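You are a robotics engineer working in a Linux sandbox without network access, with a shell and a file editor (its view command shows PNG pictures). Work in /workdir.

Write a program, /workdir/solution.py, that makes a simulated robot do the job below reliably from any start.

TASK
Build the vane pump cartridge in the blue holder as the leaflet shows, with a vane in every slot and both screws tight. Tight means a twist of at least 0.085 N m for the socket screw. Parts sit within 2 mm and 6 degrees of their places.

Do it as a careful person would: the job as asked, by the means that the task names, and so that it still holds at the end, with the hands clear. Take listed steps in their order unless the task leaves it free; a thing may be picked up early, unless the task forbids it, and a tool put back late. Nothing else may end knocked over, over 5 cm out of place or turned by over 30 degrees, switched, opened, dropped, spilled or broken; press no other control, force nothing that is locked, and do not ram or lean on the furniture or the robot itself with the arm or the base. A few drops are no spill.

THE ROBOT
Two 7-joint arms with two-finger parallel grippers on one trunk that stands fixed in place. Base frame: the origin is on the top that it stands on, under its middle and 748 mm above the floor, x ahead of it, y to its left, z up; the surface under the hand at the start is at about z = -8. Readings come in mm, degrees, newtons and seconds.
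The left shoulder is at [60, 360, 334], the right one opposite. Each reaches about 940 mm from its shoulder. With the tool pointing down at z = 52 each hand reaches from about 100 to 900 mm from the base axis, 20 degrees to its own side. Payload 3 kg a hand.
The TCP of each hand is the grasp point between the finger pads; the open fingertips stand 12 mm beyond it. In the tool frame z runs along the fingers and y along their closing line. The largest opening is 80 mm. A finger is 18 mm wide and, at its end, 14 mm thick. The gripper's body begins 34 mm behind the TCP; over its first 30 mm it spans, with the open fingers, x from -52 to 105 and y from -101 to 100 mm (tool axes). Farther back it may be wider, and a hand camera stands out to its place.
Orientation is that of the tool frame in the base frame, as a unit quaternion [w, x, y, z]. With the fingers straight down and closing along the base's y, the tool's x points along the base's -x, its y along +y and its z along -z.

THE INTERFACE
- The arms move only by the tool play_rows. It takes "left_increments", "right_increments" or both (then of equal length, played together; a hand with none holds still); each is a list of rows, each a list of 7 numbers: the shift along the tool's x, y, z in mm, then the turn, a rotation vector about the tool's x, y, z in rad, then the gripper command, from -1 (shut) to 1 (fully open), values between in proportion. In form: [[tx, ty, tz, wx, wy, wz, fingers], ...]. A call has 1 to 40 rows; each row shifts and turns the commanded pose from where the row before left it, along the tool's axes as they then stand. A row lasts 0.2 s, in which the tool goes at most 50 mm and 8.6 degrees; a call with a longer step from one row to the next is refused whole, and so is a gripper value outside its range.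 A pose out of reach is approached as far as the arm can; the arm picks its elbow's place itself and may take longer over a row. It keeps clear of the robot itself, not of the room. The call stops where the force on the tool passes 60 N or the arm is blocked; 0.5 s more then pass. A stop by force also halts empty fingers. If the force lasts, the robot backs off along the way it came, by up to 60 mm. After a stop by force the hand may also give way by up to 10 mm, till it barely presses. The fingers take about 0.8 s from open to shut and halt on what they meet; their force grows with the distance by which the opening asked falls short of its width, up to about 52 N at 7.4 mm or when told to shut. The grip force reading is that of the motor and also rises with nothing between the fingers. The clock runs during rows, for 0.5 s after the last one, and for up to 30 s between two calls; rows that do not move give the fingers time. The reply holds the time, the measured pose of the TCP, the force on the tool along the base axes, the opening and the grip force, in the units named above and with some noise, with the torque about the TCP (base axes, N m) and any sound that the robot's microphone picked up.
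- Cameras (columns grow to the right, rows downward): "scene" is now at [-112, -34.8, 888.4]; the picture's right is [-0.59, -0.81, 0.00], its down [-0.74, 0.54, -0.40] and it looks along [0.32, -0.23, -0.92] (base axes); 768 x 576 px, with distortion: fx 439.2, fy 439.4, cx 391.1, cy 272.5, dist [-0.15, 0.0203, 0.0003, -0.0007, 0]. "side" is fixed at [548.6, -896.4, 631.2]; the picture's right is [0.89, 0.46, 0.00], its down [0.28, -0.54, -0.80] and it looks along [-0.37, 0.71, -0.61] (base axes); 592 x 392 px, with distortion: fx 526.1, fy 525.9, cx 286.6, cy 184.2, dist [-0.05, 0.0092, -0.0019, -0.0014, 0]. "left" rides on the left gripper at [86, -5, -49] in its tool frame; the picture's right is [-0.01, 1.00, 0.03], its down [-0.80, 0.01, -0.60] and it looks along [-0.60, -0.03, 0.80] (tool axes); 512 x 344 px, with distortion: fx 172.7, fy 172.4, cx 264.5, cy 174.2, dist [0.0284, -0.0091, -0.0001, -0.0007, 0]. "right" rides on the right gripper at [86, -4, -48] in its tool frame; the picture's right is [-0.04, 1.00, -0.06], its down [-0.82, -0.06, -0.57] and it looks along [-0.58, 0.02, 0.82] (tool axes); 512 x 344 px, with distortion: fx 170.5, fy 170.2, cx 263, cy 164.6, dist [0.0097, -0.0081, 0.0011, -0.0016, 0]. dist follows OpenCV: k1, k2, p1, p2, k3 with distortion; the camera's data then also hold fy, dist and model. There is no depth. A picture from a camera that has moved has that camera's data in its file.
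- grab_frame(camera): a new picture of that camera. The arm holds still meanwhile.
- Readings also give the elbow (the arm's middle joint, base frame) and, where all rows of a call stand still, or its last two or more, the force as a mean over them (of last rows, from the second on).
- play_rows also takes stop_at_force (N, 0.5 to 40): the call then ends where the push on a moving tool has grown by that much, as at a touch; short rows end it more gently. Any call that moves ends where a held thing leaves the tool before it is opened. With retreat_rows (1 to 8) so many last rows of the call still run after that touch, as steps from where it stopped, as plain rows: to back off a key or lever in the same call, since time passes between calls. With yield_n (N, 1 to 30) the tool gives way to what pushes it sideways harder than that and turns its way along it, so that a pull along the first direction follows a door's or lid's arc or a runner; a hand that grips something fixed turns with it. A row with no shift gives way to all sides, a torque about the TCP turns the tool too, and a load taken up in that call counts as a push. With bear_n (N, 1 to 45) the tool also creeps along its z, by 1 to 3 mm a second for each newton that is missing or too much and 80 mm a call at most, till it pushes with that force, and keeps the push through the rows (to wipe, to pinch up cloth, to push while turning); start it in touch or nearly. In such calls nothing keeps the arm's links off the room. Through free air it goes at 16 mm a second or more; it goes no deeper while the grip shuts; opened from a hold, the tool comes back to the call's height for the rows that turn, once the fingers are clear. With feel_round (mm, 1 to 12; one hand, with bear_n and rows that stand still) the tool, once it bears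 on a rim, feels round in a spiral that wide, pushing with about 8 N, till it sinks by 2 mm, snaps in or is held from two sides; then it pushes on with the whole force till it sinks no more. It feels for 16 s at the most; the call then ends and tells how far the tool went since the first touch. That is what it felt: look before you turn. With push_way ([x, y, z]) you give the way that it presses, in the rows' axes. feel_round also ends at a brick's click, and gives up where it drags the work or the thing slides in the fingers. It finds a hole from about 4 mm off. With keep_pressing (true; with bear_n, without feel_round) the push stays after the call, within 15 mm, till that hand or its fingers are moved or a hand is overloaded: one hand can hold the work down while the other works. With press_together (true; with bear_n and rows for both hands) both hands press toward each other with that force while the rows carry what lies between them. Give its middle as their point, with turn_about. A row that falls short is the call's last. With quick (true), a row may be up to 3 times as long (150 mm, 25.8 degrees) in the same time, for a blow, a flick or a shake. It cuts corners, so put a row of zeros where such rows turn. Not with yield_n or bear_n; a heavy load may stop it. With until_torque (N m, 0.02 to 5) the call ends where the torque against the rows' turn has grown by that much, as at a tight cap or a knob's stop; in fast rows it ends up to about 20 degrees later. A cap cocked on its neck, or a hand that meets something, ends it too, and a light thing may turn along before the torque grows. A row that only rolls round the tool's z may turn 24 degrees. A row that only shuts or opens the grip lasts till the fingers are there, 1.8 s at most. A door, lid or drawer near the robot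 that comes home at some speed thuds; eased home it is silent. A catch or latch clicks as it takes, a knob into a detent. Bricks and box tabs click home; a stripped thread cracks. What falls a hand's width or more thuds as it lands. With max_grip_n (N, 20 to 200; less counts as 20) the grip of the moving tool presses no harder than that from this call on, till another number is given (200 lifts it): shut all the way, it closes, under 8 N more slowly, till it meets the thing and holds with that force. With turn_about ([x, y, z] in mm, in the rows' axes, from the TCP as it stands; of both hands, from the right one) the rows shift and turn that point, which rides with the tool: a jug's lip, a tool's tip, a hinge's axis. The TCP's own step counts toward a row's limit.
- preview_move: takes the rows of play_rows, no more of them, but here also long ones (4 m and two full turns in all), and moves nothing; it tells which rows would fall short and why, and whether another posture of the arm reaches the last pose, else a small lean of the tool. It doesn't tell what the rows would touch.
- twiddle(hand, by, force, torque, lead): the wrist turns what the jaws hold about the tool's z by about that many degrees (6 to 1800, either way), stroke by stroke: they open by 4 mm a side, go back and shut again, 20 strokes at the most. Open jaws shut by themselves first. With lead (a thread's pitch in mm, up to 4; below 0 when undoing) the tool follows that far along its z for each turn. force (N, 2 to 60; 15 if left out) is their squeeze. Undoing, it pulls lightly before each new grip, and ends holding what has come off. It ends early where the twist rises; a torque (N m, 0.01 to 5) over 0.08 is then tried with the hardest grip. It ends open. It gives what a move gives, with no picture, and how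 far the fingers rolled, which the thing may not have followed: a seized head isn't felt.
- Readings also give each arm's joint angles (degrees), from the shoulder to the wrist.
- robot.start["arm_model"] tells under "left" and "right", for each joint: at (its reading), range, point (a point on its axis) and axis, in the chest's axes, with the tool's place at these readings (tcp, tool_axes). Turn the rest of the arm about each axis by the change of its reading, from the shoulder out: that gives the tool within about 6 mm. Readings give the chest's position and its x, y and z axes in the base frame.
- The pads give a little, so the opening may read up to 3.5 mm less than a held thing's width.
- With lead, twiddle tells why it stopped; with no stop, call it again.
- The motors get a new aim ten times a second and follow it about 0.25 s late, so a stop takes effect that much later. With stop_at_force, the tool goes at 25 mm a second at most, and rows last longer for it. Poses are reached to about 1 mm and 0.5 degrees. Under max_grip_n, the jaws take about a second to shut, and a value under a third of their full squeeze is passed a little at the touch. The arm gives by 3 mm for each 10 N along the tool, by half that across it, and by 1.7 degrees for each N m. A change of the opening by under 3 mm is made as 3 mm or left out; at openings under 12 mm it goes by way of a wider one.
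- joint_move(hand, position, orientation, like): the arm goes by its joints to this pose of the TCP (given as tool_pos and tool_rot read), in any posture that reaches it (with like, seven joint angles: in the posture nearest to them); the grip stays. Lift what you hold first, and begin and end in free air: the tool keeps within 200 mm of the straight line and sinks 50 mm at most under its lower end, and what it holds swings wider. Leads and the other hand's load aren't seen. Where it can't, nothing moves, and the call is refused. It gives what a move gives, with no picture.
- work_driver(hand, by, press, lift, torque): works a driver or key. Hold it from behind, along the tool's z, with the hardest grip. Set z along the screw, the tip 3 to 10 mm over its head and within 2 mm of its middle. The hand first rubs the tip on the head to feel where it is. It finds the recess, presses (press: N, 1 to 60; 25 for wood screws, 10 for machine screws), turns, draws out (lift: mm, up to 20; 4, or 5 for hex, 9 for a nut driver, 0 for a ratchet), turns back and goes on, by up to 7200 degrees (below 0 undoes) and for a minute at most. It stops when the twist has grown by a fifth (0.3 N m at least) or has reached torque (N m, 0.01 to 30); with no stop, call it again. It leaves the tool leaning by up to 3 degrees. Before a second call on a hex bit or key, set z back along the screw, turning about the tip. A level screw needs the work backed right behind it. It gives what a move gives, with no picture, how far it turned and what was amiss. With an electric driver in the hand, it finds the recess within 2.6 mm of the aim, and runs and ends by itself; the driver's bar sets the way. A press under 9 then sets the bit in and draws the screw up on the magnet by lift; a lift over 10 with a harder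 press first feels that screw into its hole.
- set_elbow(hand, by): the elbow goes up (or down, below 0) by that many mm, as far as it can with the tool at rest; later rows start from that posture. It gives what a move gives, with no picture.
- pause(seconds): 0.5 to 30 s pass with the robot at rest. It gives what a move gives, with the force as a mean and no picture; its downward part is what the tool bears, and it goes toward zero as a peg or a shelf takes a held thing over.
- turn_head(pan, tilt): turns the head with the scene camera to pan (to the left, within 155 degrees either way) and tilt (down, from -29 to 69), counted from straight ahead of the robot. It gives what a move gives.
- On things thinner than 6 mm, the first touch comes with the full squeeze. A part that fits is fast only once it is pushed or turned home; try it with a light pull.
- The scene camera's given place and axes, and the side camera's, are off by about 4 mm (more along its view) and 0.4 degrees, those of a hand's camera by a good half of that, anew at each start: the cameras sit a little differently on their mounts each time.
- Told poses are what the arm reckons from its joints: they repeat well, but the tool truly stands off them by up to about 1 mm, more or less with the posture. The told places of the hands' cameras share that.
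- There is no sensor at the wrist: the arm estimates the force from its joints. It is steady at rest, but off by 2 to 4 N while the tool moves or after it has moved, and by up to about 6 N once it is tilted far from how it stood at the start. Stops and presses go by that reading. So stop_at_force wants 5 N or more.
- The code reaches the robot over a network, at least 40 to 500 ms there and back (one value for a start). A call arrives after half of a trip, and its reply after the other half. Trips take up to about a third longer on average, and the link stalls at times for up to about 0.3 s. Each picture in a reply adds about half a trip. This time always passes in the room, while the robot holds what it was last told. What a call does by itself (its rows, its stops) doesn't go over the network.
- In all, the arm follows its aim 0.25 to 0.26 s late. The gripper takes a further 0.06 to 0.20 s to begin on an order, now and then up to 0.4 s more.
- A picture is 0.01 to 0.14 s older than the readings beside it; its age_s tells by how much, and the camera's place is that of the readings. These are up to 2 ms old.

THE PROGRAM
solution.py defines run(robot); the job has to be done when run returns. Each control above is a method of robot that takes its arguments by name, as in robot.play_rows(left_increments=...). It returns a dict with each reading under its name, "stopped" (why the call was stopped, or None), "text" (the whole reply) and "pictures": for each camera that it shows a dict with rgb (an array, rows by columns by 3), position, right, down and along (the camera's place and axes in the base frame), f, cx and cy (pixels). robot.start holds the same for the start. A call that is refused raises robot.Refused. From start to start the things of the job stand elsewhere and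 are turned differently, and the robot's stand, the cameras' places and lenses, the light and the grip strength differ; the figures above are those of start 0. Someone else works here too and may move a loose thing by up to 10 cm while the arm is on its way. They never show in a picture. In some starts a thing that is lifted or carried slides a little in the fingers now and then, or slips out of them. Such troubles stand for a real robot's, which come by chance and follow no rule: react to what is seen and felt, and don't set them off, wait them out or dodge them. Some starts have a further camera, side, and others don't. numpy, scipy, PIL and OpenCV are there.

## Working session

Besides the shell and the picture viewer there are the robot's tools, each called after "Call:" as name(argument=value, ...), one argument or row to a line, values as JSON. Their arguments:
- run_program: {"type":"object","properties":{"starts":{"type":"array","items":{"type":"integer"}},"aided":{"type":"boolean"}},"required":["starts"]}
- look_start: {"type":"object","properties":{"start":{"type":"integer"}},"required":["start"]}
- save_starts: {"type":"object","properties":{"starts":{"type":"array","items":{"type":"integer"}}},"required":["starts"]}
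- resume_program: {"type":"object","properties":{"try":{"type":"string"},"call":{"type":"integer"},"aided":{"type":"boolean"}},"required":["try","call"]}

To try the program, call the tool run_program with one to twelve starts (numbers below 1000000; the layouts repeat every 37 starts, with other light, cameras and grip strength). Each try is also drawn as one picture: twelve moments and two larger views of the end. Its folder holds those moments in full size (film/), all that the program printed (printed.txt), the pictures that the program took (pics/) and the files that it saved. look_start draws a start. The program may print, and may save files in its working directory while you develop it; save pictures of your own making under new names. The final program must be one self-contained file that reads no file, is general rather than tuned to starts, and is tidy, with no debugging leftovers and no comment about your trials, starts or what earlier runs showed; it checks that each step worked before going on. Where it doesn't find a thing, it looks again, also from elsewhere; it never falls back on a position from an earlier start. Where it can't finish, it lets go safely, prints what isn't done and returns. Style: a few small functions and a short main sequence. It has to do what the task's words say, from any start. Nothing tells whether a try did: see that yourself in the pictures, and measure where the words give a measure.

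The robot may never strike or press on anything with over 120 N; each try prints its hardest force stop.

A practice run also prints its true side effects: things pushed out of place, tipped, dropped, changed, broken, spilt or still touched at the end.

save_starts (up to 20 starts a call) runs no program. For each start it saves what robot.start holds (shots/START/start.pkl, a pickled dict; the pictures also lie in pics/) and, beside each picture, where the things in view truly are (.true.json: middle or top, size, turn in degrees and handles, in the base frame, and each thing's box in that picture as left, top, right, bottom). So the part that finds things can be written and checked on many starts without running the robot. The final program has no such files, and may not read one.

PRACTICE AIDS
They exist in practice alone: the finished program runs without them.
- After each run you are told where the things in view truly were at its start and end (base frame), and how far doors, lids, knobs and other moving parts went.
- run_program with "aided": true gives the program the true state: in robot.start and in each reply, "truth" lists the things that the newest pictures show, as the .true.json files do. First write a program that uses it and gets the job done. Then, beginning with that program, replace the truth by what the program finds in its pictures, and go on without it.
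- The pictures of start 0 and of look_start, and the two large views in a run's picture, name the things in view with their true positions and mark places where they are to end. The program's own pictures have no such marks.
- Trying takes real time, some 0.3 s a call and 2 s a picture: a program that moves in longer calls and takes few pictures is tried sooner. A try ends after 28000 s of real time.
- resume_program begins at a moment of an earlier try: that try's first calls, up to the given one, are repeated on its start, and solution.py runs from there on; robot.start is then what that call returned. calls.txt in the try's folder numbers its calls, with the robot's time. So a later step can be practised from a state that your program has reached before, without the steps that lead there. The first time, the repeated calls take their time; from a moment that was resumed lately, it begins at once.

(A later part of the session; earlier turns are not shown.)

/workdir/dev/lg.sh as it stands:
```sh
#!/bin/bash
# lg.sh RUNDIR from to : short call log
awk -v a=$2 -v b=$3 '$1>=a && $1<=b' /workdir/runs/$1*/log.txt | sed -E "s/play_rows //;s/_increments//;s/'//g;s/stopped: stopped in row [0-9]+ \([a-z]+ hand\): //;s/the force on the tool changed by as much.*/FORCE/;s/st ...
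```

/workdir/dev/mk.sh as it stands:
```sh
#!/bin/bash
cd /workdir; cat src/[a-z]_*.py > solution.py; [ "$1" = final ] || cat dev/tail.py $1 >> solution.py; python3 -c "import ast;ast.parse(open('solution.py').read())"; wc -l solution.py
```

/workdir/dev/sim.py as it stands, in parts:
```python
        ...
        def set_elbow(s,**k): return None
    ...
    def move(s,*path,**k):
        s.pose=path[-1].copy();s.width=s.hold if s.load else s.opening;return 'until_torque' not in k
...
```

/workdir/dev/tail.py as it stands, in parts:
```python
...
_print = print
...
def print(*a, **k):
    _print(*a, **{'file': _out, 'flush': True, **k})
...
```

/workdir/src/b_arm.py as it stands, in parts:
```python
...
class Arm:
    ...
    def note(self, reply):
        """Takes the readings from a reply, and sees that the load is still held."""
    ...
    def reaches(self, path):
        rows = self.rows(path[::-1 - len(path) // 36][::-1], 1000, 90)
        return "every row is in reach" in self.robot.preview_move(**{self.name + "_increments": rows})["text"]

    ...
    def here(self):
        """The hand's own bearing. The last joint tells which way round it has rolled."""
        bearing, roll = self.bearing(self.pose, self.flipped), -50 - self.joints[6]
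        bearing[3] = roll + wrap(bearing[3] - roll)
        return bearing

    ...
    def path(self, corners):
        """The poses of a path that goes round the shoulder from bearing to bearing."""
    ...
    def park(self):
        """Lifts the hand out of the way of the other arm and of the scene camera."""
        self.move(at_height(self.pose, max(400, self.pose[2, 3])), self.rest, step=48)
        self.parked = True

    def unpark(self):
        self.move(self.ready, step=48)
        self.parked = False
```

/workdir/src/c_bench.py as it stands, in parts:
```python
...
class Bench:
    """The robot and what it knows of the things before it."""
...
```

View /workdir/out/m1.png

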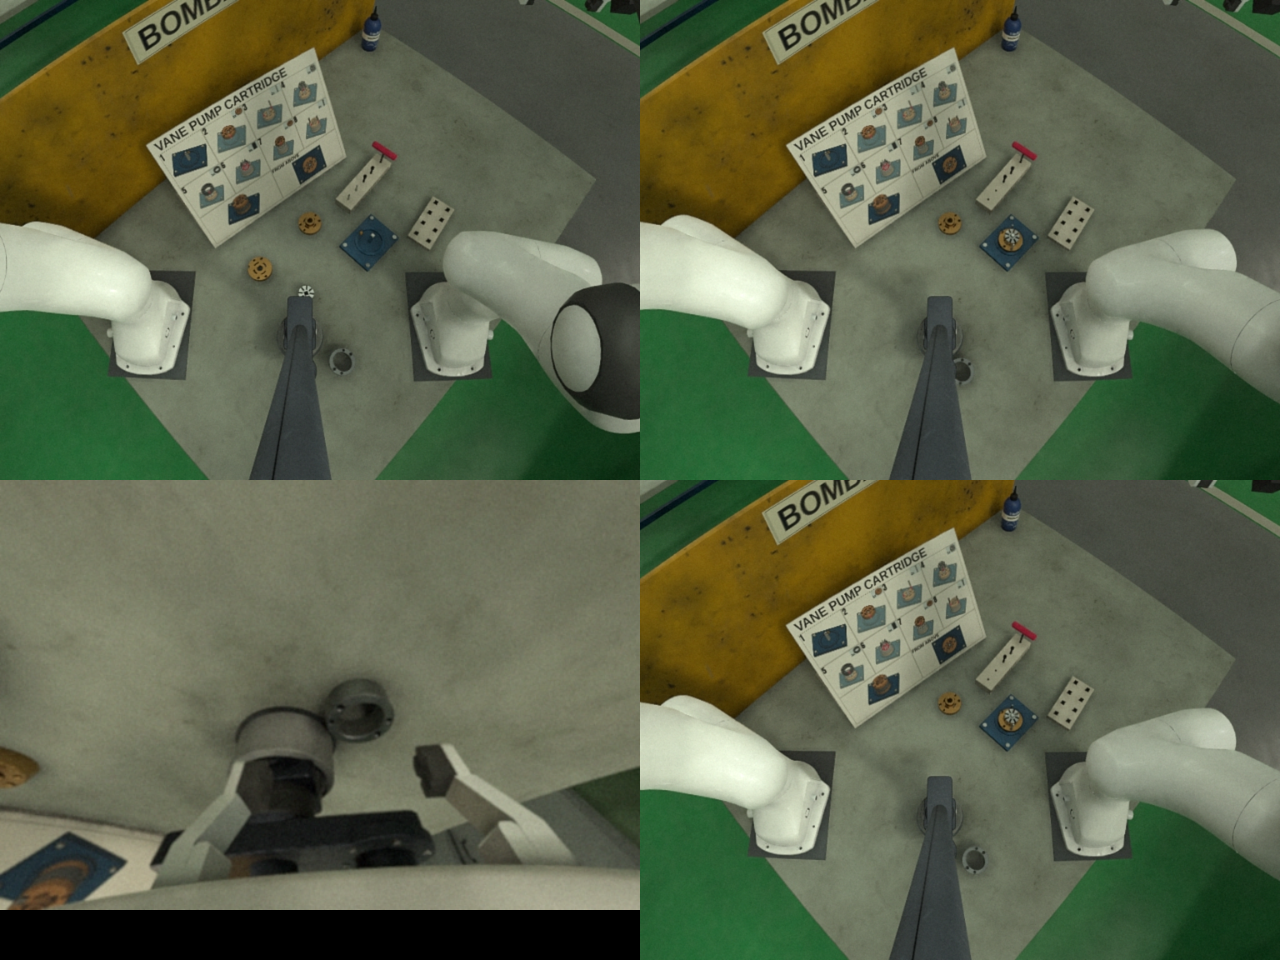

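```bash
cd /workdir; grep -n -A14 "plan key" runs/058_start213/out.txt | cut -c1-200 | head -40; ls runs/058_start213/s0[67]*.pkl | xargs -n1 basename | tr '\n' ' '; grep -n -i -E "limit|blocked|passed" runs/058_start213/log.txt | grep -v preview | cut -c1-330 | head -5
```

```text
158:plan key 5.4 ('right', False, [0.0, 0.0, 0.0, 0.0])
159-#480 locate pin block 0.7 0.75 moved [ 2.1 -1.2  0.7 -0.6]
160- held 15.4 [ 0.3  0.1 -0.5 -0.3]
161-#490 tip [ 0.8 -0.3] 0.84
162- mark holder 0.45 [ 0.2 -1.2 -0.7]
163- mark pressure plate 0.71 [-0.4  0.1 -0.4]
164- TRUE 490 [2.3 0.9] 5.9 0
165- 1.8 0.14; 2.0 0.18; 1.6 -0.06; 1.4 0.17;
166-#514 tip [1.9 0.7] 0.87
167- mark holder 0.46 [ 0.2 -0.   0. ]
168- mark pressure plate 0.7 [0.5 0.2 1.1]
169- TRUE 514 [2.  1.5] 4.9 0
170- 1.6 -0.01; STOP 1.5 0.09; s -0.01 n -0.01 n 0.04 n -0.01 n 0.15 n 0.11 n -0.03 n 0.07 1.0 0.12; 0.8 0.03;
171-#540 tip [ 1.3 -0.2] 0.85
172- mark holder 0.46 [-0.2 -0.  -0. ]
s0600.pkl s0617.pkl s0638.pkl s0659.pkl s0677.pkl s0706.pkl s0756.pkl s0761.pkl s0766.pkl 780:780 1117.7 play_rows {'right_increments': 6, 'bear_n': 10, 'feel_round': 3} [354.4, -434.9, 78.6] [-2.8, 1.6, 8.4] 15.6 [-64.2, -2.1, 53.2, 172.6, 9.6, 8.2, 8.6] {'stopped': 'stopped in row 6 (right hand): the force on the tool passed its limit at 70 N (the readings are from after the stop); the commanded pose is now the mea
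```

```bash
cd /workdir; tail -22 runs/058_start213/out.txt | cut -c1-150; dev/lg.sh 058_start213 700 712 j | cut -c1-260; dev/lg.sh 058_start213 745 790 j | grep -v preview | cut -c1-200 | tail -16
```

```text
#706 tip [ 1.8 -0.3] 0.86
 mark holder 0.46 [ 0.2  0.2 -0.1]
 mark pressure plate 0.7 [0.1 0.  0. ]
 TRUE 706 [1.8 1.7] -0.1 0
 -1.4 0.07; -1.4 0.2; STOP -3.9 0.14; s -0.04 n 0.04 n 0.13 n 0.15 n 0.39 s 0.0 n 0.09 n 0.2 n 0.39 s 0.15 n 0.03 n 0.02 n 0.08 n 0.41 n 0.48 s -0.01 
trouble: the right hand finds no way to [ 258. -185.  169.]
trouble: the right hand finds no way to [ 258. -185.  169.]
trouble: the right hand finds no way to [ 258. -185.  169.]
trouble: the key cannot be put down
trouble: the key cannot be put down
trouble: the key cannot be put down
trouble: the key cannot be put down
trouble: the key cannot be put down
trouble: the key cannot be put down
trouble: the key cannot be put down
stopped, as the key cannot be put down; not done: tighten the screws, put the key back
#769 tip [ 0.8 -0.3] 0.86
 locate pin block 0.45 0.89 moved [-0.1 -0.1  0.3 -0.2]
  #780 play_rows ol passed its limit at 70 N (the readings are from after the None
 down 22 [ 3.2  0.3 -0.1 -0.7]
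 top 1.125435804935492
calls 790 cpu 38
700 1019.4 {right: 21, bear_n: 8, until_torque: 0.27} [262.6, -134.2, 137.9] [5.0, 1.1, 7.7] 15.6 [-5.1, -34.5, 68.7, 169.2, 55.6, 39.4, 28.2] {} 
701 1020.2 {right: 1, bear_n: 8} [263.0, -134.4, 137.8] [3.3, 1.9, 8.9] 15.6 [-4.7, -33.5, 67.6, 169.3, 54.6, 38.9, 23.7] {} 
702 1021.8 {right: 5} [260.8, -135.3, 164.9] [-0.2, 0.8, -3.4] 15.4 [-0.6, -40.2, 61.1, 169.1, 51.6, 47.4, 24.7] {} 
703 None preview_move {right: 35} ok
704 1029.7 {right: 35} [254.7, -141.8, 167.0] [0.4, -0.3, -1.0] 15.4 [25.2, -30.3, 31.2, 173.8, 26.1, 35.6, -192.0] {} 
705 1030.6 set_elbow {hand: right, by: 200} [254.7, -141.7, 167.2] [0.4, -0.2, -1.0] 15.4 [25.2, -30.3, 31.1, 173.8, 26.0, 35.7, -191.9] {right hand out of reach, approached as far as the arm can: row 1} 
706 None grab_frame {camera: right} {taken: } 
707 None preview_move {right: 4} ok
708 1032.5 {right: 4} [263.7, -133.5, 162.2] [0.3, 0.2, -1.5] 15.4 [23.8, -26.4, 31.4, 172.0, 25.1, 33.2, -191.9] {} 
709 1033.9 {right: 4, saf: 8} [263.6, -134.6, 152.8] [-0.4, 0.1, -0.9] 15.4 [23.2, -23.9, 31.9, 172.1, 24.6, 31.1, -191.6] {} 
710 1034.7 {right: 1} [263.6, -133.2, 152.4] [-0.5, -0.1, -1.5] 15.4 [23.2, -23.7, 32.0, 172.0, 24.5, 31.1, -191.5] {} 
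711 1035.5 {right: 1} [263.6, -133.2, 152.4] [-0.5, 0.0, -1.5] 15.4 [23.2, -23.7, 32.0, 172.0, 24.5, 31.1, -191.5] {} 
712 1036.4 {right: 1} [264.1, -134.2, 152.6] [0.2, 0.2, -1.7] 15.4 [23.2, -23.8, 31.9, 172.0, 24.5, 31.2, -191.6] {} 
774 1107.9 {right: 1} [350.8, -434.0, 103.0] [1.4, 1.3, -1.9] 15.4 [-52.9, -11.6, 47.8, 172.4, 29.7, 18.1, -5.6] {} 
775 1108.8 {right: 1} [351.7, -433.1, 103.8] [1.6, -0.6, -2.6] 15.4 [-52.7, -11.9, 47.8, 172.3, 29.7, 18.4, -5.4] {} 
776 1109.6 {right: 1} [350.6, -433.9, 102.8] [1.4, -0.1, -2.5] 15.4 [-52.9, -11.5, 47.8, 172.4, 29.6, 18.0, -5.5] {} 
777 1110.4 {right: 1} [351.5, -434.2, 103.4] [0.8, -0.8, -2.4] 15.4 [-52.9, -11.7, 47.8, 172.2, 29.5, 18.3, -5.4] {} 
778 1111.2 {right: 1} [350.6, -433.1, 103.5] [0.7, -1.2, -2.7] 15.4 [-52.5, -11.9, 47.7, 172.4, 29.9, 18.3, -5.6] {} 
779 1112.5 {right: 9, saf: 8} [350.5, -432.8, 100.5] [-1.8, 1.1, 5.5] 15.4 [-53.2, -10.8, 48.1, 172.4, 29.0, 17.2, -5.0] {stopped: "stopped in row 3 (right hand): FORCE
780 1117.7 {right: 6, bear_n: 10, feel_round: 3} [354.4, -434.9, 78.6] [-2.8, 1.6, 8.4] 15.6 [-64.2, -2.1, 53.2, 172.6, 9.6, 8.2, 8.6] {the force on the tool passed its limit at 70 N (the readings are
781 1120.0 {right: 3} [354.5, -434.9, 78.5] [-0.2, 1.0, -1.9] 26.7 [-64.2, -2.2, 53.2, 172.6, 9.8, 8.2, 8.5] {} 
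782 1121.2 {right: 3} [350.9, -433.4, 118.6] [1.4, 0.5, -1.5] 26.7 [-49.1, -16.7, 44.9, 172.6, 32.3, 22.7, -7.0] {} 
783 1122.8 {right: 3} [350.7, -433.6, 118.2] [1.4, 0.4, -1.6] 0.0 [-49.2, -16.6, 44.9, 172.6, 32.2, 22.7, -7.0] {} 
784 1123.7 {right: 1} [350.5, -433.7, 117.2] [1.5, 0.4, -1.7] 0.0 [-49.4, -16.3, 45.0, 172.6, 32.1, 22.4, -6.9] {} 
785 1125.9 {right: 9, saf: 8} [351.1, -433.9, 100.3] [0.8, 0.2, 0.4] 0.0 [-52.6, -10.5, 47.1, 172.5, 28.4, 16.8, -4.7] {stopped: "stopped in row 8 (right hand): FORCE
786 1127.0 {right: 2} [350.0, -433.2, 138.9] [0.3, -0.1, -2.9] 0.0 [-46.3, -22.9, 42.1, 172.6, 33.2, 29.0, -7.6] {} 
788 1130.1 {right: 12} [380.1, -298.3, 398.9] [0.9, 0.2, -1.2] 0.0 [-29.5, -51.0, 30.7, 146.0, 23.5, 81.5, -13.0] {} 
789 1131.8 set_elbow {hand: right, by: 200} [380.1, -298.6, 398.6] [0.9, 0.3, -1.0] 0.0 [9.7, -42.8, 1.0, 147.3, 0.6, 75.6, 10.1] {right hand out of reach, approached as far as the arm can: row 1} 
790 1133.6 {right: 6} [330.1, -328.1, 619.1] [0.1, 0.1, -2.1] 0.0 [9.6, -42.7, -1.4, 113.7, -1.0, 108.6, 8.4] {} 
```

```bash
cd /workdir; awk '$1>=748 && $1<=768' runs/058_start213/log.txt | cut -c1-420 | sed -E "s/preview_move//;s/_increments//" | head -12; for r in 058_start180 058_start185 057_start175; do echo == $r; grep -E "no way|plan key" runs/$r/out.txt | cut -c1-100 | uniq -c | head; done
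```

```text
748 1083.8 play_rows {'right': 1} [264.2, -134.1, 137.6] [1.6, 0.9, 8.6] 15.6 [1.5, -28.0, 60.2, 170.5, 47.3, 33.1, -28.0] {} 
749 1084.6 play_rows {'right': 1} [264.6, -133.9, 137.6] [4.1, -1.5, 8.4] 15.6 [1.1, -27.9, 60.3, 170.3, 47.1, 33.4, -27.1] {} 
750 1085.5 play_rows {'right': 1} [264.3, -134.1, 137.6] [1.6, 0.8, 7.2] 15.6 [1.2, -28.1, 60.4, 170.4, 47.6, 33.3, -31.5] {} 
751 1087.3 play_rows {'right': 6} [263.1, -134.1, 165.6] [1.0, 0.5, -3.1] 15.4 [4.9, -36.0, 55.3, 170.1, 45.8, 41.9, -30.7] {} 
752 None  {'right': 25}     {'right hand would fall short': "row 24 (row 24: the arm would meet the robot's body; short by 16.0 mm and 0.0 degrees; no clear posture reaches the last pose from here; it does with the tool turned by [15.0, -2.0, 0.0] degrees about the base axes)"} right hand would fall short: row 24 (row 24: the arm would meet the robot's body; short by 16.0 mm and 0.0 degrees; no
753 None  {'right': 27}     {'right hand would fall short': "row 26 (row 26: the arm would meet the robot's body; short by 15.0 mm and 0.0 degrees; no clear posture reaches the last pose from here; it does with the tool turned by [15.0, -2.0, 0.0] degrees about the base axes)"} right hand would fall short: row 26 (row 26: the arm would meet the robot's body; short by 15.0 mm and 0.0 degrees; no
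754 None  {'right': 29}     {'right hand would fall short': "row 28 (row 28: the arm would meet the robot's body; short by 16.0 mm and 0.0 degrees; no clear posture reaches the last pose from here; it does with the tool turned by [15.0, -2.0, 0.0] degrees about the base axes)"} right hand would fall short: row 28 (row 28: the arm would meet the robot's body; short by 16.0 mm and 0.0 degrees; no
755 None  {'right': 31}     {'right hand would fall short': "row 30 (row 30: the arm would meet the robot's body; short by 17.0 mm and 0.0 degrees; no clear posture reaches the last pose from here; it does with the tool turned by [15.0, -2.0, 0.0] degrees about the base axes)"} right hand would fall short: row 30 (row 30: the arm would meet the robot's body; short by 17.0 mm and 0.0 degrees; no
756 None  {'right': 31}     {'right hand would fall short': "row 30 (row 30: the arm would meet the robot's body; short by 13.0 mm and 0.0 degrees; no clear posture reaches the last pose from here; it does with the tool turned by [15.0, -2.0, 0.0] degrees about the base axes)"} right hand would fall short: row 30 (row 30: the arm would meet the robot's body; short by 13.0 mm and 0.0 degrees; no
757 None  {'right': 25}     {'right hand would fall short': "row 24 (row 24: the arm would meet the robot's body; short by 16.0 mm and 0.0 degrees; no clear posture reaches the last pose from here; it does with the tool turned by [15.0, -2.0, 0.0] degrees about the base axes)"} right hand would fall short: row 24 (row 24: the arm would meet the robot's body; short by 16.0 mm and 0.0 degrees; no
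758 None  {'right': 27}     {'right hand would fall short': "row 26 (row 26: the arm would meet the robot's body; short by 15.0 mm and 0.0 degrees; no clear posture reaches the last pose from here; it does with the tool turned by [15.0, -2.0, 0.0] degrees about the base axes)"} right hand would fall short: row 26 (row 26: the arm would meet the robot's body; short by 15.0 mm and 0.0 degrees; no
759 None  {'right': 29}     {'right hand would fall short': "row 28 (row 28: the arm would meet the robot's body; short by 16.0 mm and 0.0 degrees; no clear posture reaches the last pose from here; it does with the tool turned by [15.0, -2.0, 0.0] degrees about the base axes)"} right hand would fall short: row 28 (row 28: the arm would meet the robot's body; short by 16.0 mm and 0.0 degrees; no
== 058_start180
      1 plan key 3.5 ('right', False, [0.0, 0.0, 0.0, 0.0])
      3 trouble: the right hand finds no way to [ 274. -158.  161.]
      1 plan key 1.8 ('left', False, [0.0, 0.0, 180.0, 0.0])
      1 plan key 0.3 ('left', False, [0.0, 0.0, 180.0, 0.0])
== 058_start185
      1 plan key inf False
      1 plan key 0.9 ('right', False, [0.0, 0.0, 0.0, 0.0])
      1 plan key 3.8 ('left', False, [0.0, 0.0, 180.0, 0.0])
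      3 trouble: the right hand finds no way to [ 294. -236.  163.]
== 057_start175
      1 plan key 2.1 ('right', False, [0.0, 0.0, 0.0, 0.0])
      1 trouble: the right hand finds no way to [ 285. -185.  165.]
```

```bash
cd /workdir; cat dev/sim.py | cut -c1-220 | head -70; cat dev/simall.sh
```

```text
# offline dry run of build() with perfect arms and vision
from off import *
import off,traceback,io,contextlib
G=vars(off)
import os
if 'FLIP' in os.environ: Bench.postures=(lambda f:lambda s:f(s)[:2])(Bench.postures)
def dry(n,verbose=False):
    b=layout(n);b.leaflet_foot=frame(2000,0,0,-90) if b.leaflet_foot is None else b.leaflet_foot;st={'routes':0}
    class R:
        Refused=RuntimeError
        def set_elbow(s,**k): return None
        def work_driver(s,**k): return dict(stopped='twist',turned=0)
    b.robot=R()
    def move(s,*path,**k):
        s.pose=path[-1].copy();s.width=s.hold if s.load else s.opening;return 'until_torque' not in k
    def grasp(s,thing,width):
        if thing.held and thing.parent is s: raise Missing()
        thing.lost_at=None
        s.width=width;s.opening=0;seat=inverse(s.pose)@thing.pose;s.load,s.hold,thing.parent,thing.seat=thing,width,s,seat
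    def tp(s,pose,like): s.pose=pose;print('FLIP')
    Arm.move=move;Arm.grasp=grasp;Arm.reaches=lambda s,p:True;Arm.take_posture=tp;Arm.look=lambda s:None
    Arm.here=lambda s:s.bearing(s.pose,s.flipped)
    note=Arm.note;Arm.note=lambda s,r:r
    G.update(see_tip=lambda *a:0,resists=lambda a:1,locate=lambda v,n,g:(g,1),refresh=lambda v,t:1,which_plate=lambda v,p:'port plate',in_hand=lambda *a:0,mark_state=lambda *a:0,fit=lambda v,e,p,*a:(p,1),survey=lambda *a
    for a in (b.left,b.right): a.park();a.joints=[0]*7;a.twist=1
    b.first_poses={k:(t.kind,t.pose) for k,t in b.things.items()};b.left.robot=b.right.robot=b.robot
    o=io.StringIO();t=time.time()
    with contextlib.redirect_stdout(o):
        try: [f(b,*a) for _,f,*a in STEPS[1:]]
        except Trouble as e: print('FAIL',e)
        except Exception: print('FAIL',traceback.format_exc()[-130:].replace('\n',' '))
    Arm.note=note
    g=min(b.gap(raised(b.things[s].pose,51+70)@frame(yaw=y),hand_boxes(16,16),b.obstacles(b.things['key'])) for s in SCREWS for y in range(0,360,15))
    if g<29: print('FAIL gap',g)
    L=o.getvalue().splitlines()
    if verbose: print('\n'.join(l for l in L if l[0]!=' '))
    seq=''.join(('!'+l.split()[1][:2] if l.endswith('inf False') else 'L' if 'left' in l else 'F' if 'True' in l else 'R') if l.startswith('plan') else '~' if l=='FLIP' else '' for l in L)
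    print(n,f'{time.time()-t:.0f}s',seq,'max',max((float(l.split('(')[0].split()[-1]),l.split()[1]) for l in L if l.startswith('plan') and 'inf' not in l),*dict.fromkeys(l for l in L if l.startswith(('FAIL','trouble')) o
if __name__=='__main__':
    for n in map(int,sys.argv[1:]): dry(n,len(sys.argv)==2)
#!/bin/bash
cd /workdir/dev
OMP_NUM_THREADS=1 timeout 560 python3 sim.py $(seq 0 18) | cut -c1-170 > /tmp/sim_a.txt &
OMP_NUM_THREADS=1 timeout 560 python3 sim.py $(seq 19 36) | cut -c1-170 > /tmp/sim_b.txt; wait; cat /tmp/sim_a.txt /tmp/sim_b.txt | grep -E "${1:-.}" | head -${2:-12}
```

```bash
cd /workdir; for r in 058_start180 058_start185 057_start175; do echo == $r; n=$(grep -n -B30 "no way to \[ *2.*16[0-9]\.\]" runs/$r/out.txt | grep -o "#[0-9]*" | head -40 | tail -1 | tr -d '#'); awk -v n=$n '$1>=n' runs/$r/log.txt | grep -B1 -m2 "would fall short" | sed -E "s/preview_move//;s/_increments//;s/\} right hand would.*//" | cut -c1-330; done; cat dev/off.py | cut -c1-200 | head -40
```

```text
== 058_start180
1067 1978.4 play_rows {'right': 5} [272.2, -158.0, 160.8] [-0.9, -1.9, -0.9] 15.6 [72.2, -29.9, -38.1, 173.2, -31.7, 35.7, 81.6] {} 
1068 None  {'right': 35}     {'right hand would fall short': "row 34 (row 34: the arm would meet the robot's body; short by 16.0 mm and 0.0 degrees; another posture of the arm reaches the last pose)"
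1069 None  {'right': 19}     {'right hand would fall short': "row 19 (row 19: the arm would meet the robot's body; short by 24.0 mm and 0.0 degrees; another posture of the arm reaches the last pose)"
== 058_start185
1106 1916.1 play_rows {'right': 3} [402.4, -302.5, 113.3] [-0.7, -0.5, -0.6] 15.7 [16.4, -4.7, -7.4, 164.8, -5.4, 21.3, -38.0] {} 
1107 None  {'right': 25}     {'right hand would fall short': "row 24 (row 24: the arm would meet the robot's body; short by 22.0 mm and 0.0 degrees; another posture of the arm reaches the last pose)"
1108 None  {'right': 26}     {'right hand would fall short': "row 25 (row 25: the arm would meet the robot's body; short by 22.0 mm and 0.0 degrees; another posture of the arm reaches the last pose)"
== 057_start175
1059 1654.1 play_rows {'right': 5} [292.1, -179.9, 161.7] [0.9, 1.9, -2.8] 15.5 [64.1, -29.2, -34.9, 173.3, -29.4, 35.3, 85.0] {} 
1060 None  {'right': 35}     {'right hand would fall short': "row 34 (row 34: the arm would meet the robot's body; short by 20.0 mm and 0.0 degrees; another posture of the arm reaches the last pose)"
1061 None  {'right': 19}     {'right hand would fall short': "row 19 (row 19: the arm would meet the robot's body; short by 25.0 mm and 0.0 degrees; another posture of the arm reaches the last pose)"
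# offline: load src + a saved state
import glob,pickle,sys,json,time
exec(''.join(open(f).read() for f in sorted(glob.glob('/workdir/src/[a-z]_*.py'))))
np.set_printoptions(suppress=True,precision=1,linewidth=170)
class Mock:
    Refused=RuntimeError
    def __init__(s,n): s.start=pickle.load(open(f'/workdir/shots/{n%37}/start.pkl','rb'))
def load(run,n):
    f=glob.glob(f'/workdir/runs/{run}*/s{n:04d}.pkl')[0]
    b=Bench(Mock(int(f.split('start')[1].split('/')[0])));d=pickle.load(open(f,'rb'))
    vars(b).update(d['bench'],first_view=View.__new__(View));vars(b.first_view).update(d['bench'].get('first_view',{}))
    for a in (b.left,b.right): vars(a).update(d['arms'][a.name])
    b.things={k:Thing(t['kind'],t['seat']) for k,t in d['things'].items()}
    stock(b.things)
    for k,t in d['things'].items(): vars(b.things[k]).update(t,parent=dict(b.things,left=b.left,right=b.right).get(t['parent']))
    for t in b.things.values():
        if vars(t).pop('fallen', 0): t.lose()
    for a in (b.left,b.right): a.load=b.things.get(a.load)
    return b
TN={'port plate':'notched port plate','pressure plate':'hubbed pressure plate','cam ring':'cam ring','rotor':'slotted rotor'}
def layout(n):
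    b=Bench(Mock(n));lf,found=pickle.load(open(f'/workdir/shots/{n}/coarse.pkl','rb'));T=json.load(open(f'/workdir/shots/{n}/all.json'))
    b.table=z=[t for t in T if t['name']=='cam ring'][0]['foot_top_z'][0]
    if lf:
        leaflet,width=lf;b.leaflet_foot=leaflet;b.leaflet = carry(leaflet, [width * ([u, 0, 0] + v * LEAFLET_UP) for u in np.linspace(-0.52, 0.52, 22) for v in np.linspace(0, 1.03, 16)])
    th=b.things
    for k,P in found.items(): th[k]=Thing(k,at_height(P,z))
    for k,v in TN.items():
        t=[t for t in T if t['name']==v][0];th[k].seat=frame(*t['centre'][:2],z,t['yaw'])
    V=[t for t in T if t['name']=='vane']
    if len(V)==8: th['vane block'].seat=frame(*np.mean([t['centre'][:2] for t in V],0),z,V[0]['yaw']-90)
    D=np.mean([t['centre'][:2] for t in T if t['name']=='dowel pin'],0);S=np.mean([t['centre'][:2] for t in T if t['name']=='socket screw'],0)
    u=unit(S-D)
    if (th['pin block'].seat[:2,0]@u)<0: th['pin block'].seat=th['pin block'].seat@frame(yaw=180)
    stock(th)
    return b
def LV(f):
    r=pickle.load(open(f,'rb'));p=list(r['pictures'].values())[0];v=View(p);v.rgb=p['rgb'];v.r=r;v.camera=r['camera'];v.hand=r['hand'];v.width=r['width'];return v
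```

```bash
cd /workdir; cp -r src src_ctx11; cat > dev/x20.py <<'E'

def _run(robot):
    b = Bench(robot); a = b.right
    a.park(); b.left.park(); a.unpark()
    def probe(tag):
        print(tag, a.joints)
        for r in (290, 275, 265, 255, 240):
            line = ''
            for roll in range(120, -121, -30):
                up, low = np.array([42, r, 175, roll, 0, 0.]), np.array([42, r, 135, roll, 0, 0.])
                mid = up.copy(); mid[1] = a.here()[1]
                line += ' ok' if a.reaches(a.path([a.here(), mid, up, low])) else ' --'
            line += ' |'
            for roll in range(120, -121, -30):
                up, low = np.array([42, r, 175, roll, 0, 0.]), np.array([42, r, 135, roll, 0, 0.])
                mid = up.copy(); mid[3] = 0
                line += ' ok' if a.reaches(a.path([a.here(), mid, up, low])) else ' --'
            _print(tag, r, line)
    a.move(*a.path([a.here(), np.array([42, 330, 175, 0, 0, 0.])]))
    probe('up'); _print(a.joints)
    a.note(robot.set_elbow(hand='right', by=-40)); _print(a.joints, a.elbow)
    probe('down')
    a.move(*a.path([a.here(), np.array([42, 265, 175, 0, 0, 0.])])); _print(a.joints, a.elbow, a.here())
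    for roll in (60, 90, 120, 60, 0, -60, -120):
        a.move(*a.path([a.here(), np.array([42, 265, 175, roll, 0, 0.])])); _print(roll, a.joints, a.elbow, a.here())
E
dev/mk.sh dev/x20.py
```

```text
1986 solution.py
```

Call:
run_program(
  starts=[213],
  aided=true,
)

```text
start 213: the program ran to its end; ended at 51 s after 193 calls; force stops 0; side effects: none; picture: runs/059_start213/film.png
truly, at the start (base frame, mm): notched port plate middle [404.0, -259.0, 6.0], turned -110.0 degrees; slotted rotor middle [133.0, 87.0, 11.0], turned 18.0 degrees; cam ring middle [164.0, -39.0, 11.0], turned 76.0 degrees; hubbed pressure plate middle [377.0, -92.0, 12.0], turned 78.0 degrees; vane middle [132.0, -160.0, 16.0], turned -165.0 degrees; vane middle [142.0, -195.0, 16.0], turned -165.0 degrees; vane middle [151.0, -230.0, 16.0], turned -165.0 degrees; vane middle [161.0, -265.0, 16.0], turned -165.0 degrees; vane middle [167.0, -151.0, 16.0], turned -165.0 degrees; vane middle [176.0, -186.0, 16.0], turned 16.0 degrees; vane middle [186.0, -220.0, 16.0], turned -165.0 degrees; vane middle [195.0, -255.0, 16.0], turned -165.0 degrees; dowel pin middle [272.0, -309.0, 27.0], turned -103.0 degrees; socket screw middle [309.0, -367.0, 29.0], turned 163.0 degrees; socket screw middle [327.0, -396.0, 29.0], turned 157.0 degrees; leaflet middle [558.0, -215.0, 132.0], turned -98.0 degrees
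truly, at the end (base frame, mm): notched port plate middle [404.0, -259.0, 6.0], turned -110.0 degrees; slotted rotor middle [133.0, 87.0, 11.0], turned 18.0 degrees; cam ring middle [164.0, -39.0, 11.0], turned 76.0 degrees; hubbed pressure plate middle [377.0, -92.0, 12.0], turned 78.0 degrees; vane middle [132.0, -160.0, 16.0], turned -165.0 degrees; vane middle [142.0, -195.0, 16.0], turned -165.0 degrees; vane middle [151.0, -230.0, 16.0], turned -165.0 degrees; vane middle [161.0, -265.0, 16.0], turned -165.0 degrees; vane middle [167.0, -151.0, 16.0], turned -165.0 degrees; vane middle [176.0, -186.0, 16.0], turned 16.0 degrees; vane middle [186.0, -220.0, 16.0], turned -165.0 degrees; vane middle [195.0, -255.0, 16.0], turned -165.0 degrees; dowel pin middle [272.0, -309.0, 27.0], turned -103.0 degrees; dowel pin middle [291.0, -338.0, 27.0], turned 17.0 degrees; socket screw middle [309.0, -367.0, 29.0], turned 163.0 degrees; socket screw middle [327.0, -396.0, 29.0], turned 157.0 degrees
up 290  ok ok ok ok ok ok ok ok ok | ok ok ok ok ok ok ok ok ok
up 275  -- ok ok ok ok ok ok ok ok | -- ok ok ok ok ok ok ok ok
up 265  -- ok ok ok ok ok ok ok ok | -- ok ok ok ok ok ok ok ok
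up 255  -- -- -- -- -- -- -- -- -- | -- -- -- -- -- -- -- -- --
up 240  -- -- -- -- -- -- -- -- -- | -- -- -- -- -- -- -- -- --
[27.0, -21.9, 18.1, 167.7, 12.2, 33.5, -63.4]
[-6.9, -33.8, 58.1, 165.1, 44.0, 43.2, -85.6] [-70.0, -273.9, 620.9]
down 290  ok ok ok ok ok ok ok ok ok | ok ok ok ok ok ok ok ok ok
down 275  -- ok ok ok ok ok ok ok ok | -- ok ok ok ok ok ok ok ok
down 265  -- ok ok ok ok ok ok ok ok | -- ok ok ok ok ok ok ok ok
down 255  -- -- -- -- -- -- -- -- -- | -- -- -- -- -- -- -- -- --
down 240  -- -- -- -- -- -- -- -- -- | -- -- -- -- -- -- -- -- --
[-6.6, -64.4, 67.0, 173.9, 64.3, 66.7, -97.5] [-200.0, -254.0, 500.1] [ 42.  264.1 174.9   0.    0.1  -0.2]
60 [-5.8, -61.1, 65.3, 173.7, 62.2, 64.1, -156.5] [-191.1, -259.1, 517.0] [ 42.  265.5 174.6  60.1  -0.1   0.1]
90 [-6.4, -63.2, 66.2, 173.9, 63.8, 65.8, -187.5] [-196.9, -255.0, 506.0] [ 41.9 264.9 175.2  90.2   0.   -0.3]
120 [-4.5, -58.7, 63.4, 173.8, 60.1, 61.9, -208.9] [-183.8, -266.9, 529.8] [ 42.  266.4 175.6 113.8  -0.3  -0.1]
60 [-8.2, -66.5, 68.6, 173.3, 65.8, 69.0, -158.1] [-204.0, -244.7, 488.1] [ 42.1 265.1 174.9  59.5   0.2   0.3]
0 [-11.3, -73.9, 72.0, 172.8, 70.1, 76.2, -101.4] [-215.0, -225.0, 445.9] [ 42.  264.6 174.6   0.2   0.2   0. ]
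-60 [-13.5, -80.6, 74.4, 172.5, 73.6, 82.5, -42.9] [-221.0, -210.9, 407.0] [ 41.9 265.3 175.3 -60.2  -0.3   0. ]
-120 [-14.1, -82.3, 74.8, 172.3, 73.9, 84.6, 16.2] [-221.1, -207.0, 398.1] [  41.9  264.3  175.6 -119.9    0.2   -0. ]
```

```bash
cd /workdir; cat /tmp/sim_a.txt /tmp/sim_b.txt | cut -c1-120; grep -n -E "plan|trouble|roomy" runs/058_start168/out.txt | cut -c1-110 | sed -n 5,24p; dev/lg.sh 058_start168 194 203 j 420
```

```text
0 174s LLL!roLLLRF~FFFFFFFL~!scRLL!keRL max (15.5, 'vane') roomy [-18.   9.   0.   0.] 14.0 trouble: a screw does not ge
1 17s LLRLLLLLLLLLLLLLRRR max (9.3, 'vane') roomy [-66.  46.   0.  -0.] 12.0 trouble: a screw does not get tight FAIL a 
2 12s RRRRRLLLLLLLLLLLRRR max (8.8, 'port') roomy [18. 36.  0.  0.] 8.0 trouble: a screw does not get tight FAIL a screw
3 7s LLLRLLLLLLLLLRRLR max (10.1, 'pressure') trouble: a screw does not get tight FAIL a screw does not get tight
4 22s RRR!roRRRLLLLLLLLLLLRLL max (11.1, 'rotor') roomy [ 36. -12.   0.  20.] 12.0 trouble: a screw does not get tight F
5 6s LLLRLRRRRRRRLLLLR max (7.7, 'screw') trouble: a screw does not get tight FAIL a screw does not get tight
6 7s RRRRRLLLLLLLLRRLL max (7.3, 'pressure') trouble: a screw does not get tight FAIL a screw does not get tight
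7 15s LLLLLRRRRRRLLRRLLLR max (11.4, 'port') roomy [ 18. -33.   0. -20.] 9.0 trouble: a screw does not get tight FAIL a 
8 8s RRRRRLLLLLLLLRRLL max (8.7, 'vane') trouble: a screw does not get tight FAIL a screw does not get tight
9 9s LLL!roLLLRRRRRRRRLLLR max (10.4, 'vane') trouble: a screw does not get tight FAIL a screw does not get tight
10 13s RRRRRLLLLLLLLLLLRLL max (10.3, 'pressure') roomy [ 21. -39.   0.  40.] 8.0 trouble: a screw does not get tight FA
11 6s LLLLLRRRRLLLLLLLR max (8.9, 'vane') trouble: a screw does not get tight FAIL a screw does not get tight
12 12s LLLL!caRRRRRRRRLRLRLR max (8.7, 'cam') trouble: a screw does not get tight FAIL a screw does not get tight
13 6s RRRRRLLLLLLLLLRLL max (9.5, 'vane') trouble: a screw does not get tight FAIL a screw does not get tight
14 12s LLLLLLLLLLLLLLLRLLL max (10.1, 'vane') roomy [ -8. -36.   0. -20.] 9.0 trouble: a screw does not get tight FAIL a
15 28s LLLLLRRRRRRRRRRLRLR max (11.8, 'vane') roomy [-46.  76.   0.  60.] 10.0 trouble: a screw does not get tight FAIL 
16 13s LLLRRLLLLLLLLLLLRRR max (9.6, 'vane') roomy [58. -9.  0. 40.] 10.0 trouble: a screw does not get tight FAIL a scr
17 15s LLLRRLLLLLLLLLLLRLL max (11.8, 'vane') roomy [-17. -54.   0. -20.] 10.0 trouble: a screw does not get tight FAIL 
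18 8s LLLLLLLLLLLLLLRRR max (10.8, 'vane') trouble: a screw does not get tight FAIL a screw does not get tight
19 15s LLLLLLLLLLLLLLLLRLL max (7.7, 'port') roomy [35. -4.  0. 40.] 8.0 trouble: a screw does not get tight FAIL a scre
20 9s RRRLLLLLLLLLLLRLL max (10.3, 'vane') trouble: a screw does not get tight FAIL a screw does not get tight
21 14s RRR!roRRRLLLLLLLLLLLRLL max (8.7, 'vane') roomy [10. -4.  0. 20.] 8.0 trouble: a screw does not get tight FAIL a 
FAIL gap 9.52535523342786
22 48s LLL!roLLLLLLLLLLLLLLF~!scR~L!keRL max (26.8, 'screw') roomy [120.   2.   0.   0.] 16.0 trouble: a screw does not 
23 24s LLLRRLLLLLLLLLLLRLL max (10.0, 'port') roomy [ 17. -22.   0.  20.] 11.0 trouble: a screw does not get tight FAIL 
24 7s LLLLLRRRRRLLLLRRR max (10.2, 'screw') trouble: a screw does not get tight FAIL a screw does not get tight
25 18s RLLLLLLLLLLLLLLLLLR max (9.5, 'vane') roomy [100.  -7.   0.   0.] 12.0 trouble: a screw does not get tight FAIL a
26 12s !poRRRRRRLLLLLLLLLLLRLL max (9.5, 'vane') roomy [  3. -59.   0.  20.] 8.0 trouble: a screw does not get tight FAI
27 17s LLLLLRRRRRLLLRLLRLR max (9.8, 'vane') roomy [ 20.  11.   0. -40.] 10.0 trouble: a screw does not get tight FAIL a
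28 14s LLLLLLLLLLLLLLLLRLR max (17.2, 'screw') roomy [ 73. -33.   0.  -0.] 11.0 trouble: a screw does not get tight FAIL
29 8s LLLLLRRLLLLLLLLLL max (10.4, 'vane') trouble: a screw does not get tight FAIL a screw does not get tight
30 13s LLLLLLLLLLLLLLLRLLL max (10.2, 'vane') roomy [ 44.  29.   0. -40.] 13.0 trouble: a screw does not get tight FAIL 
31 8s LLLLLLLLLLLLLLLLLLL max (8.8, 'vane') roomy [-82. -33.   0.  20.] 13.0 trouble: a screw does not get tight FAIL a 
32 30s LLLLRRRRRLLLLRRLLLR max (9.3, 'vane') roomy [ 45. -62.   0. -20.] 12.0 trouble: a screw does not get tight FAIL a
33 59s LLL!roLLF~FFL~LLLLLLLLL max (23.7, 'cam') trouble: a screw does not get tight FAIL a screw does not get tight
34 7s LLLLLRRRRRRLLLRRR max (15.1, 'port') trouble: a screw does not get tight FAIL a screw does not get tight
35 15s LLLLRLLLLLLLLLLLRLL max (9.5, 'vane') roomy [ 14. -54.   0.  40.] 8.0 trouble: a screw does not get tight FAIL a 
36 11s RRRRRLLLLLLLLLLLLLL max (9.5, 'vane') roomy [ 21. -39.   0.  40.] 8.0 trouble: a screw does not get tight FAIL a 
45:plan rotor 2.3 ('left', False, [0.0, 0.0, -75.0, 0.0])
54:plan cam ring 2.1 ('left', False, [0.0, 0.0, 180.0, 0.0])
64:plan vane 8.7 ('left', False, [0.0, 0.0, 180.0, 0.0])
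72:plan vane 11.5 ('left', False, [0.0, 0.0, 180.0, 0.0])
73:plan vane inf False
74:plan vane 23.2 ('right', True, [0.0, 0.0, 180.0, 0.0])
75:plan vane inf False
77:trouble: no hand can take the vane
78:trouble: the right hand finds no way to [  23. -567.  130.]
79:roomy [-12.  37.   0. -20.] 11.0
80:plan vane 7.6 ('left', False, [0.0, 0.0, 180.0, 0.0])
81:trouble: the right hand finds no way to [  23. -567.  130.]
82:roomy [-12.  37.   0. -20.] 11.0
83:plan vane 7.6 ('left', False, [0.0, 0.0, 180.0, 0.0])
84:trouble: the right hand finds no way to [  23. -567.  130.]
85:roomy [-12.  37.   0. -20.] 11.0
86:plan vane 7.6 ('left', False, [0.0, 0.0, 180.0, 0.0])
87:trouble: the right hand finds no way to [  23. -567.  130.]
88:roomy [-12.  37.   0. -20.] 11.0
89:plan vane 7.6 ('left', False, [0.0, 0.0, 180.0, 0.0])
194 307.9 {left: 3} [261.9, -63.1, 90.7] [0.4, -1.0, 1.4] 2.0 [33.8, 16.3, 27.9, 142.6, -18.2, 24.2, 5.8] {} 
195 310.4 {left: 8, saf: 8} [261.4, -63.5, 66.4] [-0.4, 1.3, 1.8] 2.0 [36.9, 20.3, 24.0, 141.8, -23.6, 21.2, 9.6] {} 
196 311.5 {left: 1} [262.4, -63.4, 67.7] [0.6, 0.5, 1.4] 2.0 [36.7, 20.1, 24.1, 141.7, -23.4, 21.4, 9.3] {} 
197 313.0 {left: 3, saf: 8} [262.7, -64.1, 60.6] [0.4, 0.7, 5.3] 2.0 [37.6, 21.3, 23.0, 141.3, -24.4, 20.6, 10.5] {} 
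198 314.7 {left: 3} [262.4, -64.1, 61.0] [-1.3, 0.4, 1.7] 12.9 [37.6, 21.2, 23.1, 141.4, -24.4, 20.7, 10.5] {} 
199 316.4 {left: 3} [262.4, -64.1, 60.9] [-1.3, 0.4, 1.8] 0.0 [37.6, 21.2, 23.1, 141.4, -24.4, 20.7, 10.5] {} 
200 318.1 {left: 3} [262.4, -64.0, 60.9] [-1.3, 0.5, 1.8] 14.9 [37.6, 21.2, 23.1, 141.4, -24.4, 20.7, 10.5] {} 
201 319.3 {left: 2} [262.9, -63.1, 89.4] [0.9, -0.1, 0.6] 14.9 [33.6, 16.6, 27.9, 142.6, -18.6, 23.9, 5.5] {} 
202 None preview_move {left: 12} {left hand would fall short: "row 11 (row 11: the arm would meet the robots body; short by 7.0 mm and 2.0 degrees; no clear posture reaches the last pose from here; it does with the tool turned by [-15.0, 3.0, 0.0] degrees about the base axes)"} left hand would fall short: row 11 (row 11: the arm would meet the robots body; short by 7.0 mm and 2.0 degrees; no clear posture reaches the
203 None preview_move {left: 23} {left hand would fall short: "row 22 (row 22: the arm would meet the robots body; short by 5.0 mm and 1.0 degrees; no clear posture reaches the last pose from here; it does with the tool turned by [-15.0, 3.0, 0.0] degrees about the base axes)"} left hand would fall short: row 22 (row 22: the arm would meet the robots body; short by 5.0 mm and 1.0 degrees; no clear posture reaches the
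```

```bash
cd /workdir; grep -n -B2 -A2 "joint_move" runs/058_start168/log.txt | cut -c1-520 | sed -E "s/_increments//;s/'orientation': [^]]*\]//" | head -6; grep -h "joint_move" runs/05[0-8]*/log.txt | grep -E "\-112|\-100, -20" | sed -E "s/'orientation': [^]]*\]//;s/([0-9])\.[0-9]+/\1/g;s/joint_move \{'hand': 'right', 'position'://" | cut -c1-200 | head -14
```

```text
219-219 339.7 play_rows {'right': 24} [0.8, -691.8, 197.5] [1.8, -0.4, -0.9] 0.0 [-61.8, -30.6, -44.0, 164.2, -30.8, 43.4, -68.2] {} 
220-220 341.3 set_elbow {'hand': 'right', 'by': 200} [1.2, -692.1, 197.7] [1.4, -0.6, -1.0] 0.0 [-80.6, -25.2, -22.4, 165.3, -14.7, 39.4, -79.7] {'right hand out of reach, approached as far as the arm can': 'row 1'} 
221:221 344.5 joint_move {'hand': 'right', 'position': [23.33388268994463, -566.7096281325637, 130.0], , 'like': [-112, 0, 0, 158, -145, -20, 55]} [5.0, -700.0, 95.4] [0.6, -0.6, 0.3] 0.0 [-32.6, 7.5, -77.0, 162.2, -87.3, -0.9, 7.2] {'stopped': "stopped (right hand): the arm was blocked (arm near the robot's body); the commanded pose is now the measured one", 'stopped (right hand)': "the arm was blocked (arm near t
222-222 None preview_move {'right': 19}     {'right hand would fall short': "row 7, 8, 9, 10, 11, 12, 13, 14, 15, 16, 17, 18, 19 (row 7: the arm would meet the robot's body; short by 23.0 mm and 8.0 degrees; no clear posture reaches the last pose from here; it does with the tool turned by [-15.0, 3.0, 0.0] degrees about the base axes)"} right hand would fall short: row 7, 8, 9, 10, 11, 12, 13, 14, 15, 16, 17, 18, 19 (row 7: the arm would meet the robot's body; short by 23.0 mm and 8.0 degrees; no clear p
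223-223 None preview_move {'right': 19}     {'right hand would fall short': 'row 10, 11, 12, 13, 14, 19 (row 10: joint 5, 6 at its end (1 is at the shoulder); short by 8.0 mm and 4.0 degrees; no clear posture reaches the last pose from here; it does with the tool turned by [-15.0, 3.0, 0.0] degrees about the base axes)'} right hand would fall short: row 10, 11, 12, 13, 14, 19 (row 10: joint 5, 6 at its end (1 is at the shoulder); short by 8.0 mm and 4.0 degrees; no clear posture reaches the last pose fro
214 339  [23, -566, 130], , 'like': [-112, 0, 0, 158, -145, -20, 55]} [23, -566, 129] [1, -0, -0] 0 [-7, 23, -107, 164, -134, -31, 52] {} 
225 356  [0, -694, 200], , 'like': [-100, -20, 0, 165, 0, 40, -90]} [0, -694, 199] [1, -1, 0] 14 [-97, -23, -3, 165, -2, 38, -88] {} 
252 399  [23, -566, 130], , 'like': [-112, 0, 0, 158, -145, -20, 55]} [22, -566, 130] [1, -0, 0] 14 [-2, 16, -109, 162, -145, -27, 66] {} 
261 427  [0, -694, 200], , 'like': [-100, -20, 0, 165, 0, 40, -90]} [0, -694, 199] [1, -1, -0] 14 [-97, -23, -3, 165, -2, 38, -88] {} 
221 344  [23, -566, 130], , 'like': [-112, 0, 0, 158, -145, -20, 55]} [5, -700, 95] [0, -0, 0] 0 [-32, 7, -77, 162, -87, -0, 7] {'stopped': "stopped (right hand): the arm was blocked (arm near the rob
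418 698  [23, -566, 130], , 'like': [-112, 0, 0, 158, -145, -20, 55]} [23, -566, 130] [0, 0, 0] 80 [-8, 25, -107, 164, -131, -32, 49] {} 
524 933  [0, -694, 200], , 'like': [-100, -20, 0, 165, 0, 40, -90]} [0, -694, 199] [-0, -0, 0] 15 [-97, -23, -3, 165, -2, 38, -88] {} 
539 985  [23, -566, 130], , 'like': [-112, 0, 0, 158, -145, -20, 55]} [23, -566, 129] [0, 0, 0] 15 [7, 9, -115, 160, -159, -25, 82] {} 
648 1164  [0, -694, 200], , 'like': [-100, -20, 0, 165, 0, 40, -90]} [0, -694, 199] [0, 0, -0] 15 [-97, -23, -3, 165, -2, 38, -88] {} 
204 268  [23, -566, 130], , 'like': [-112, 0, 0, 158, -145, -20, 55]} [23, -566, 129] [-0, 0, 0] 70 [-4, 18, -108, 163, -140, -29, 59] {} 
237 329  [0, -694, 200], , 'like': [-100, -20, 0, 165, 0, 40, -90]} [0, -694, 199] [-0, 0, -0] 15 [-97, -23, -3, 165, -2, 38, -88] {} grep: warning: stray \ before -
```

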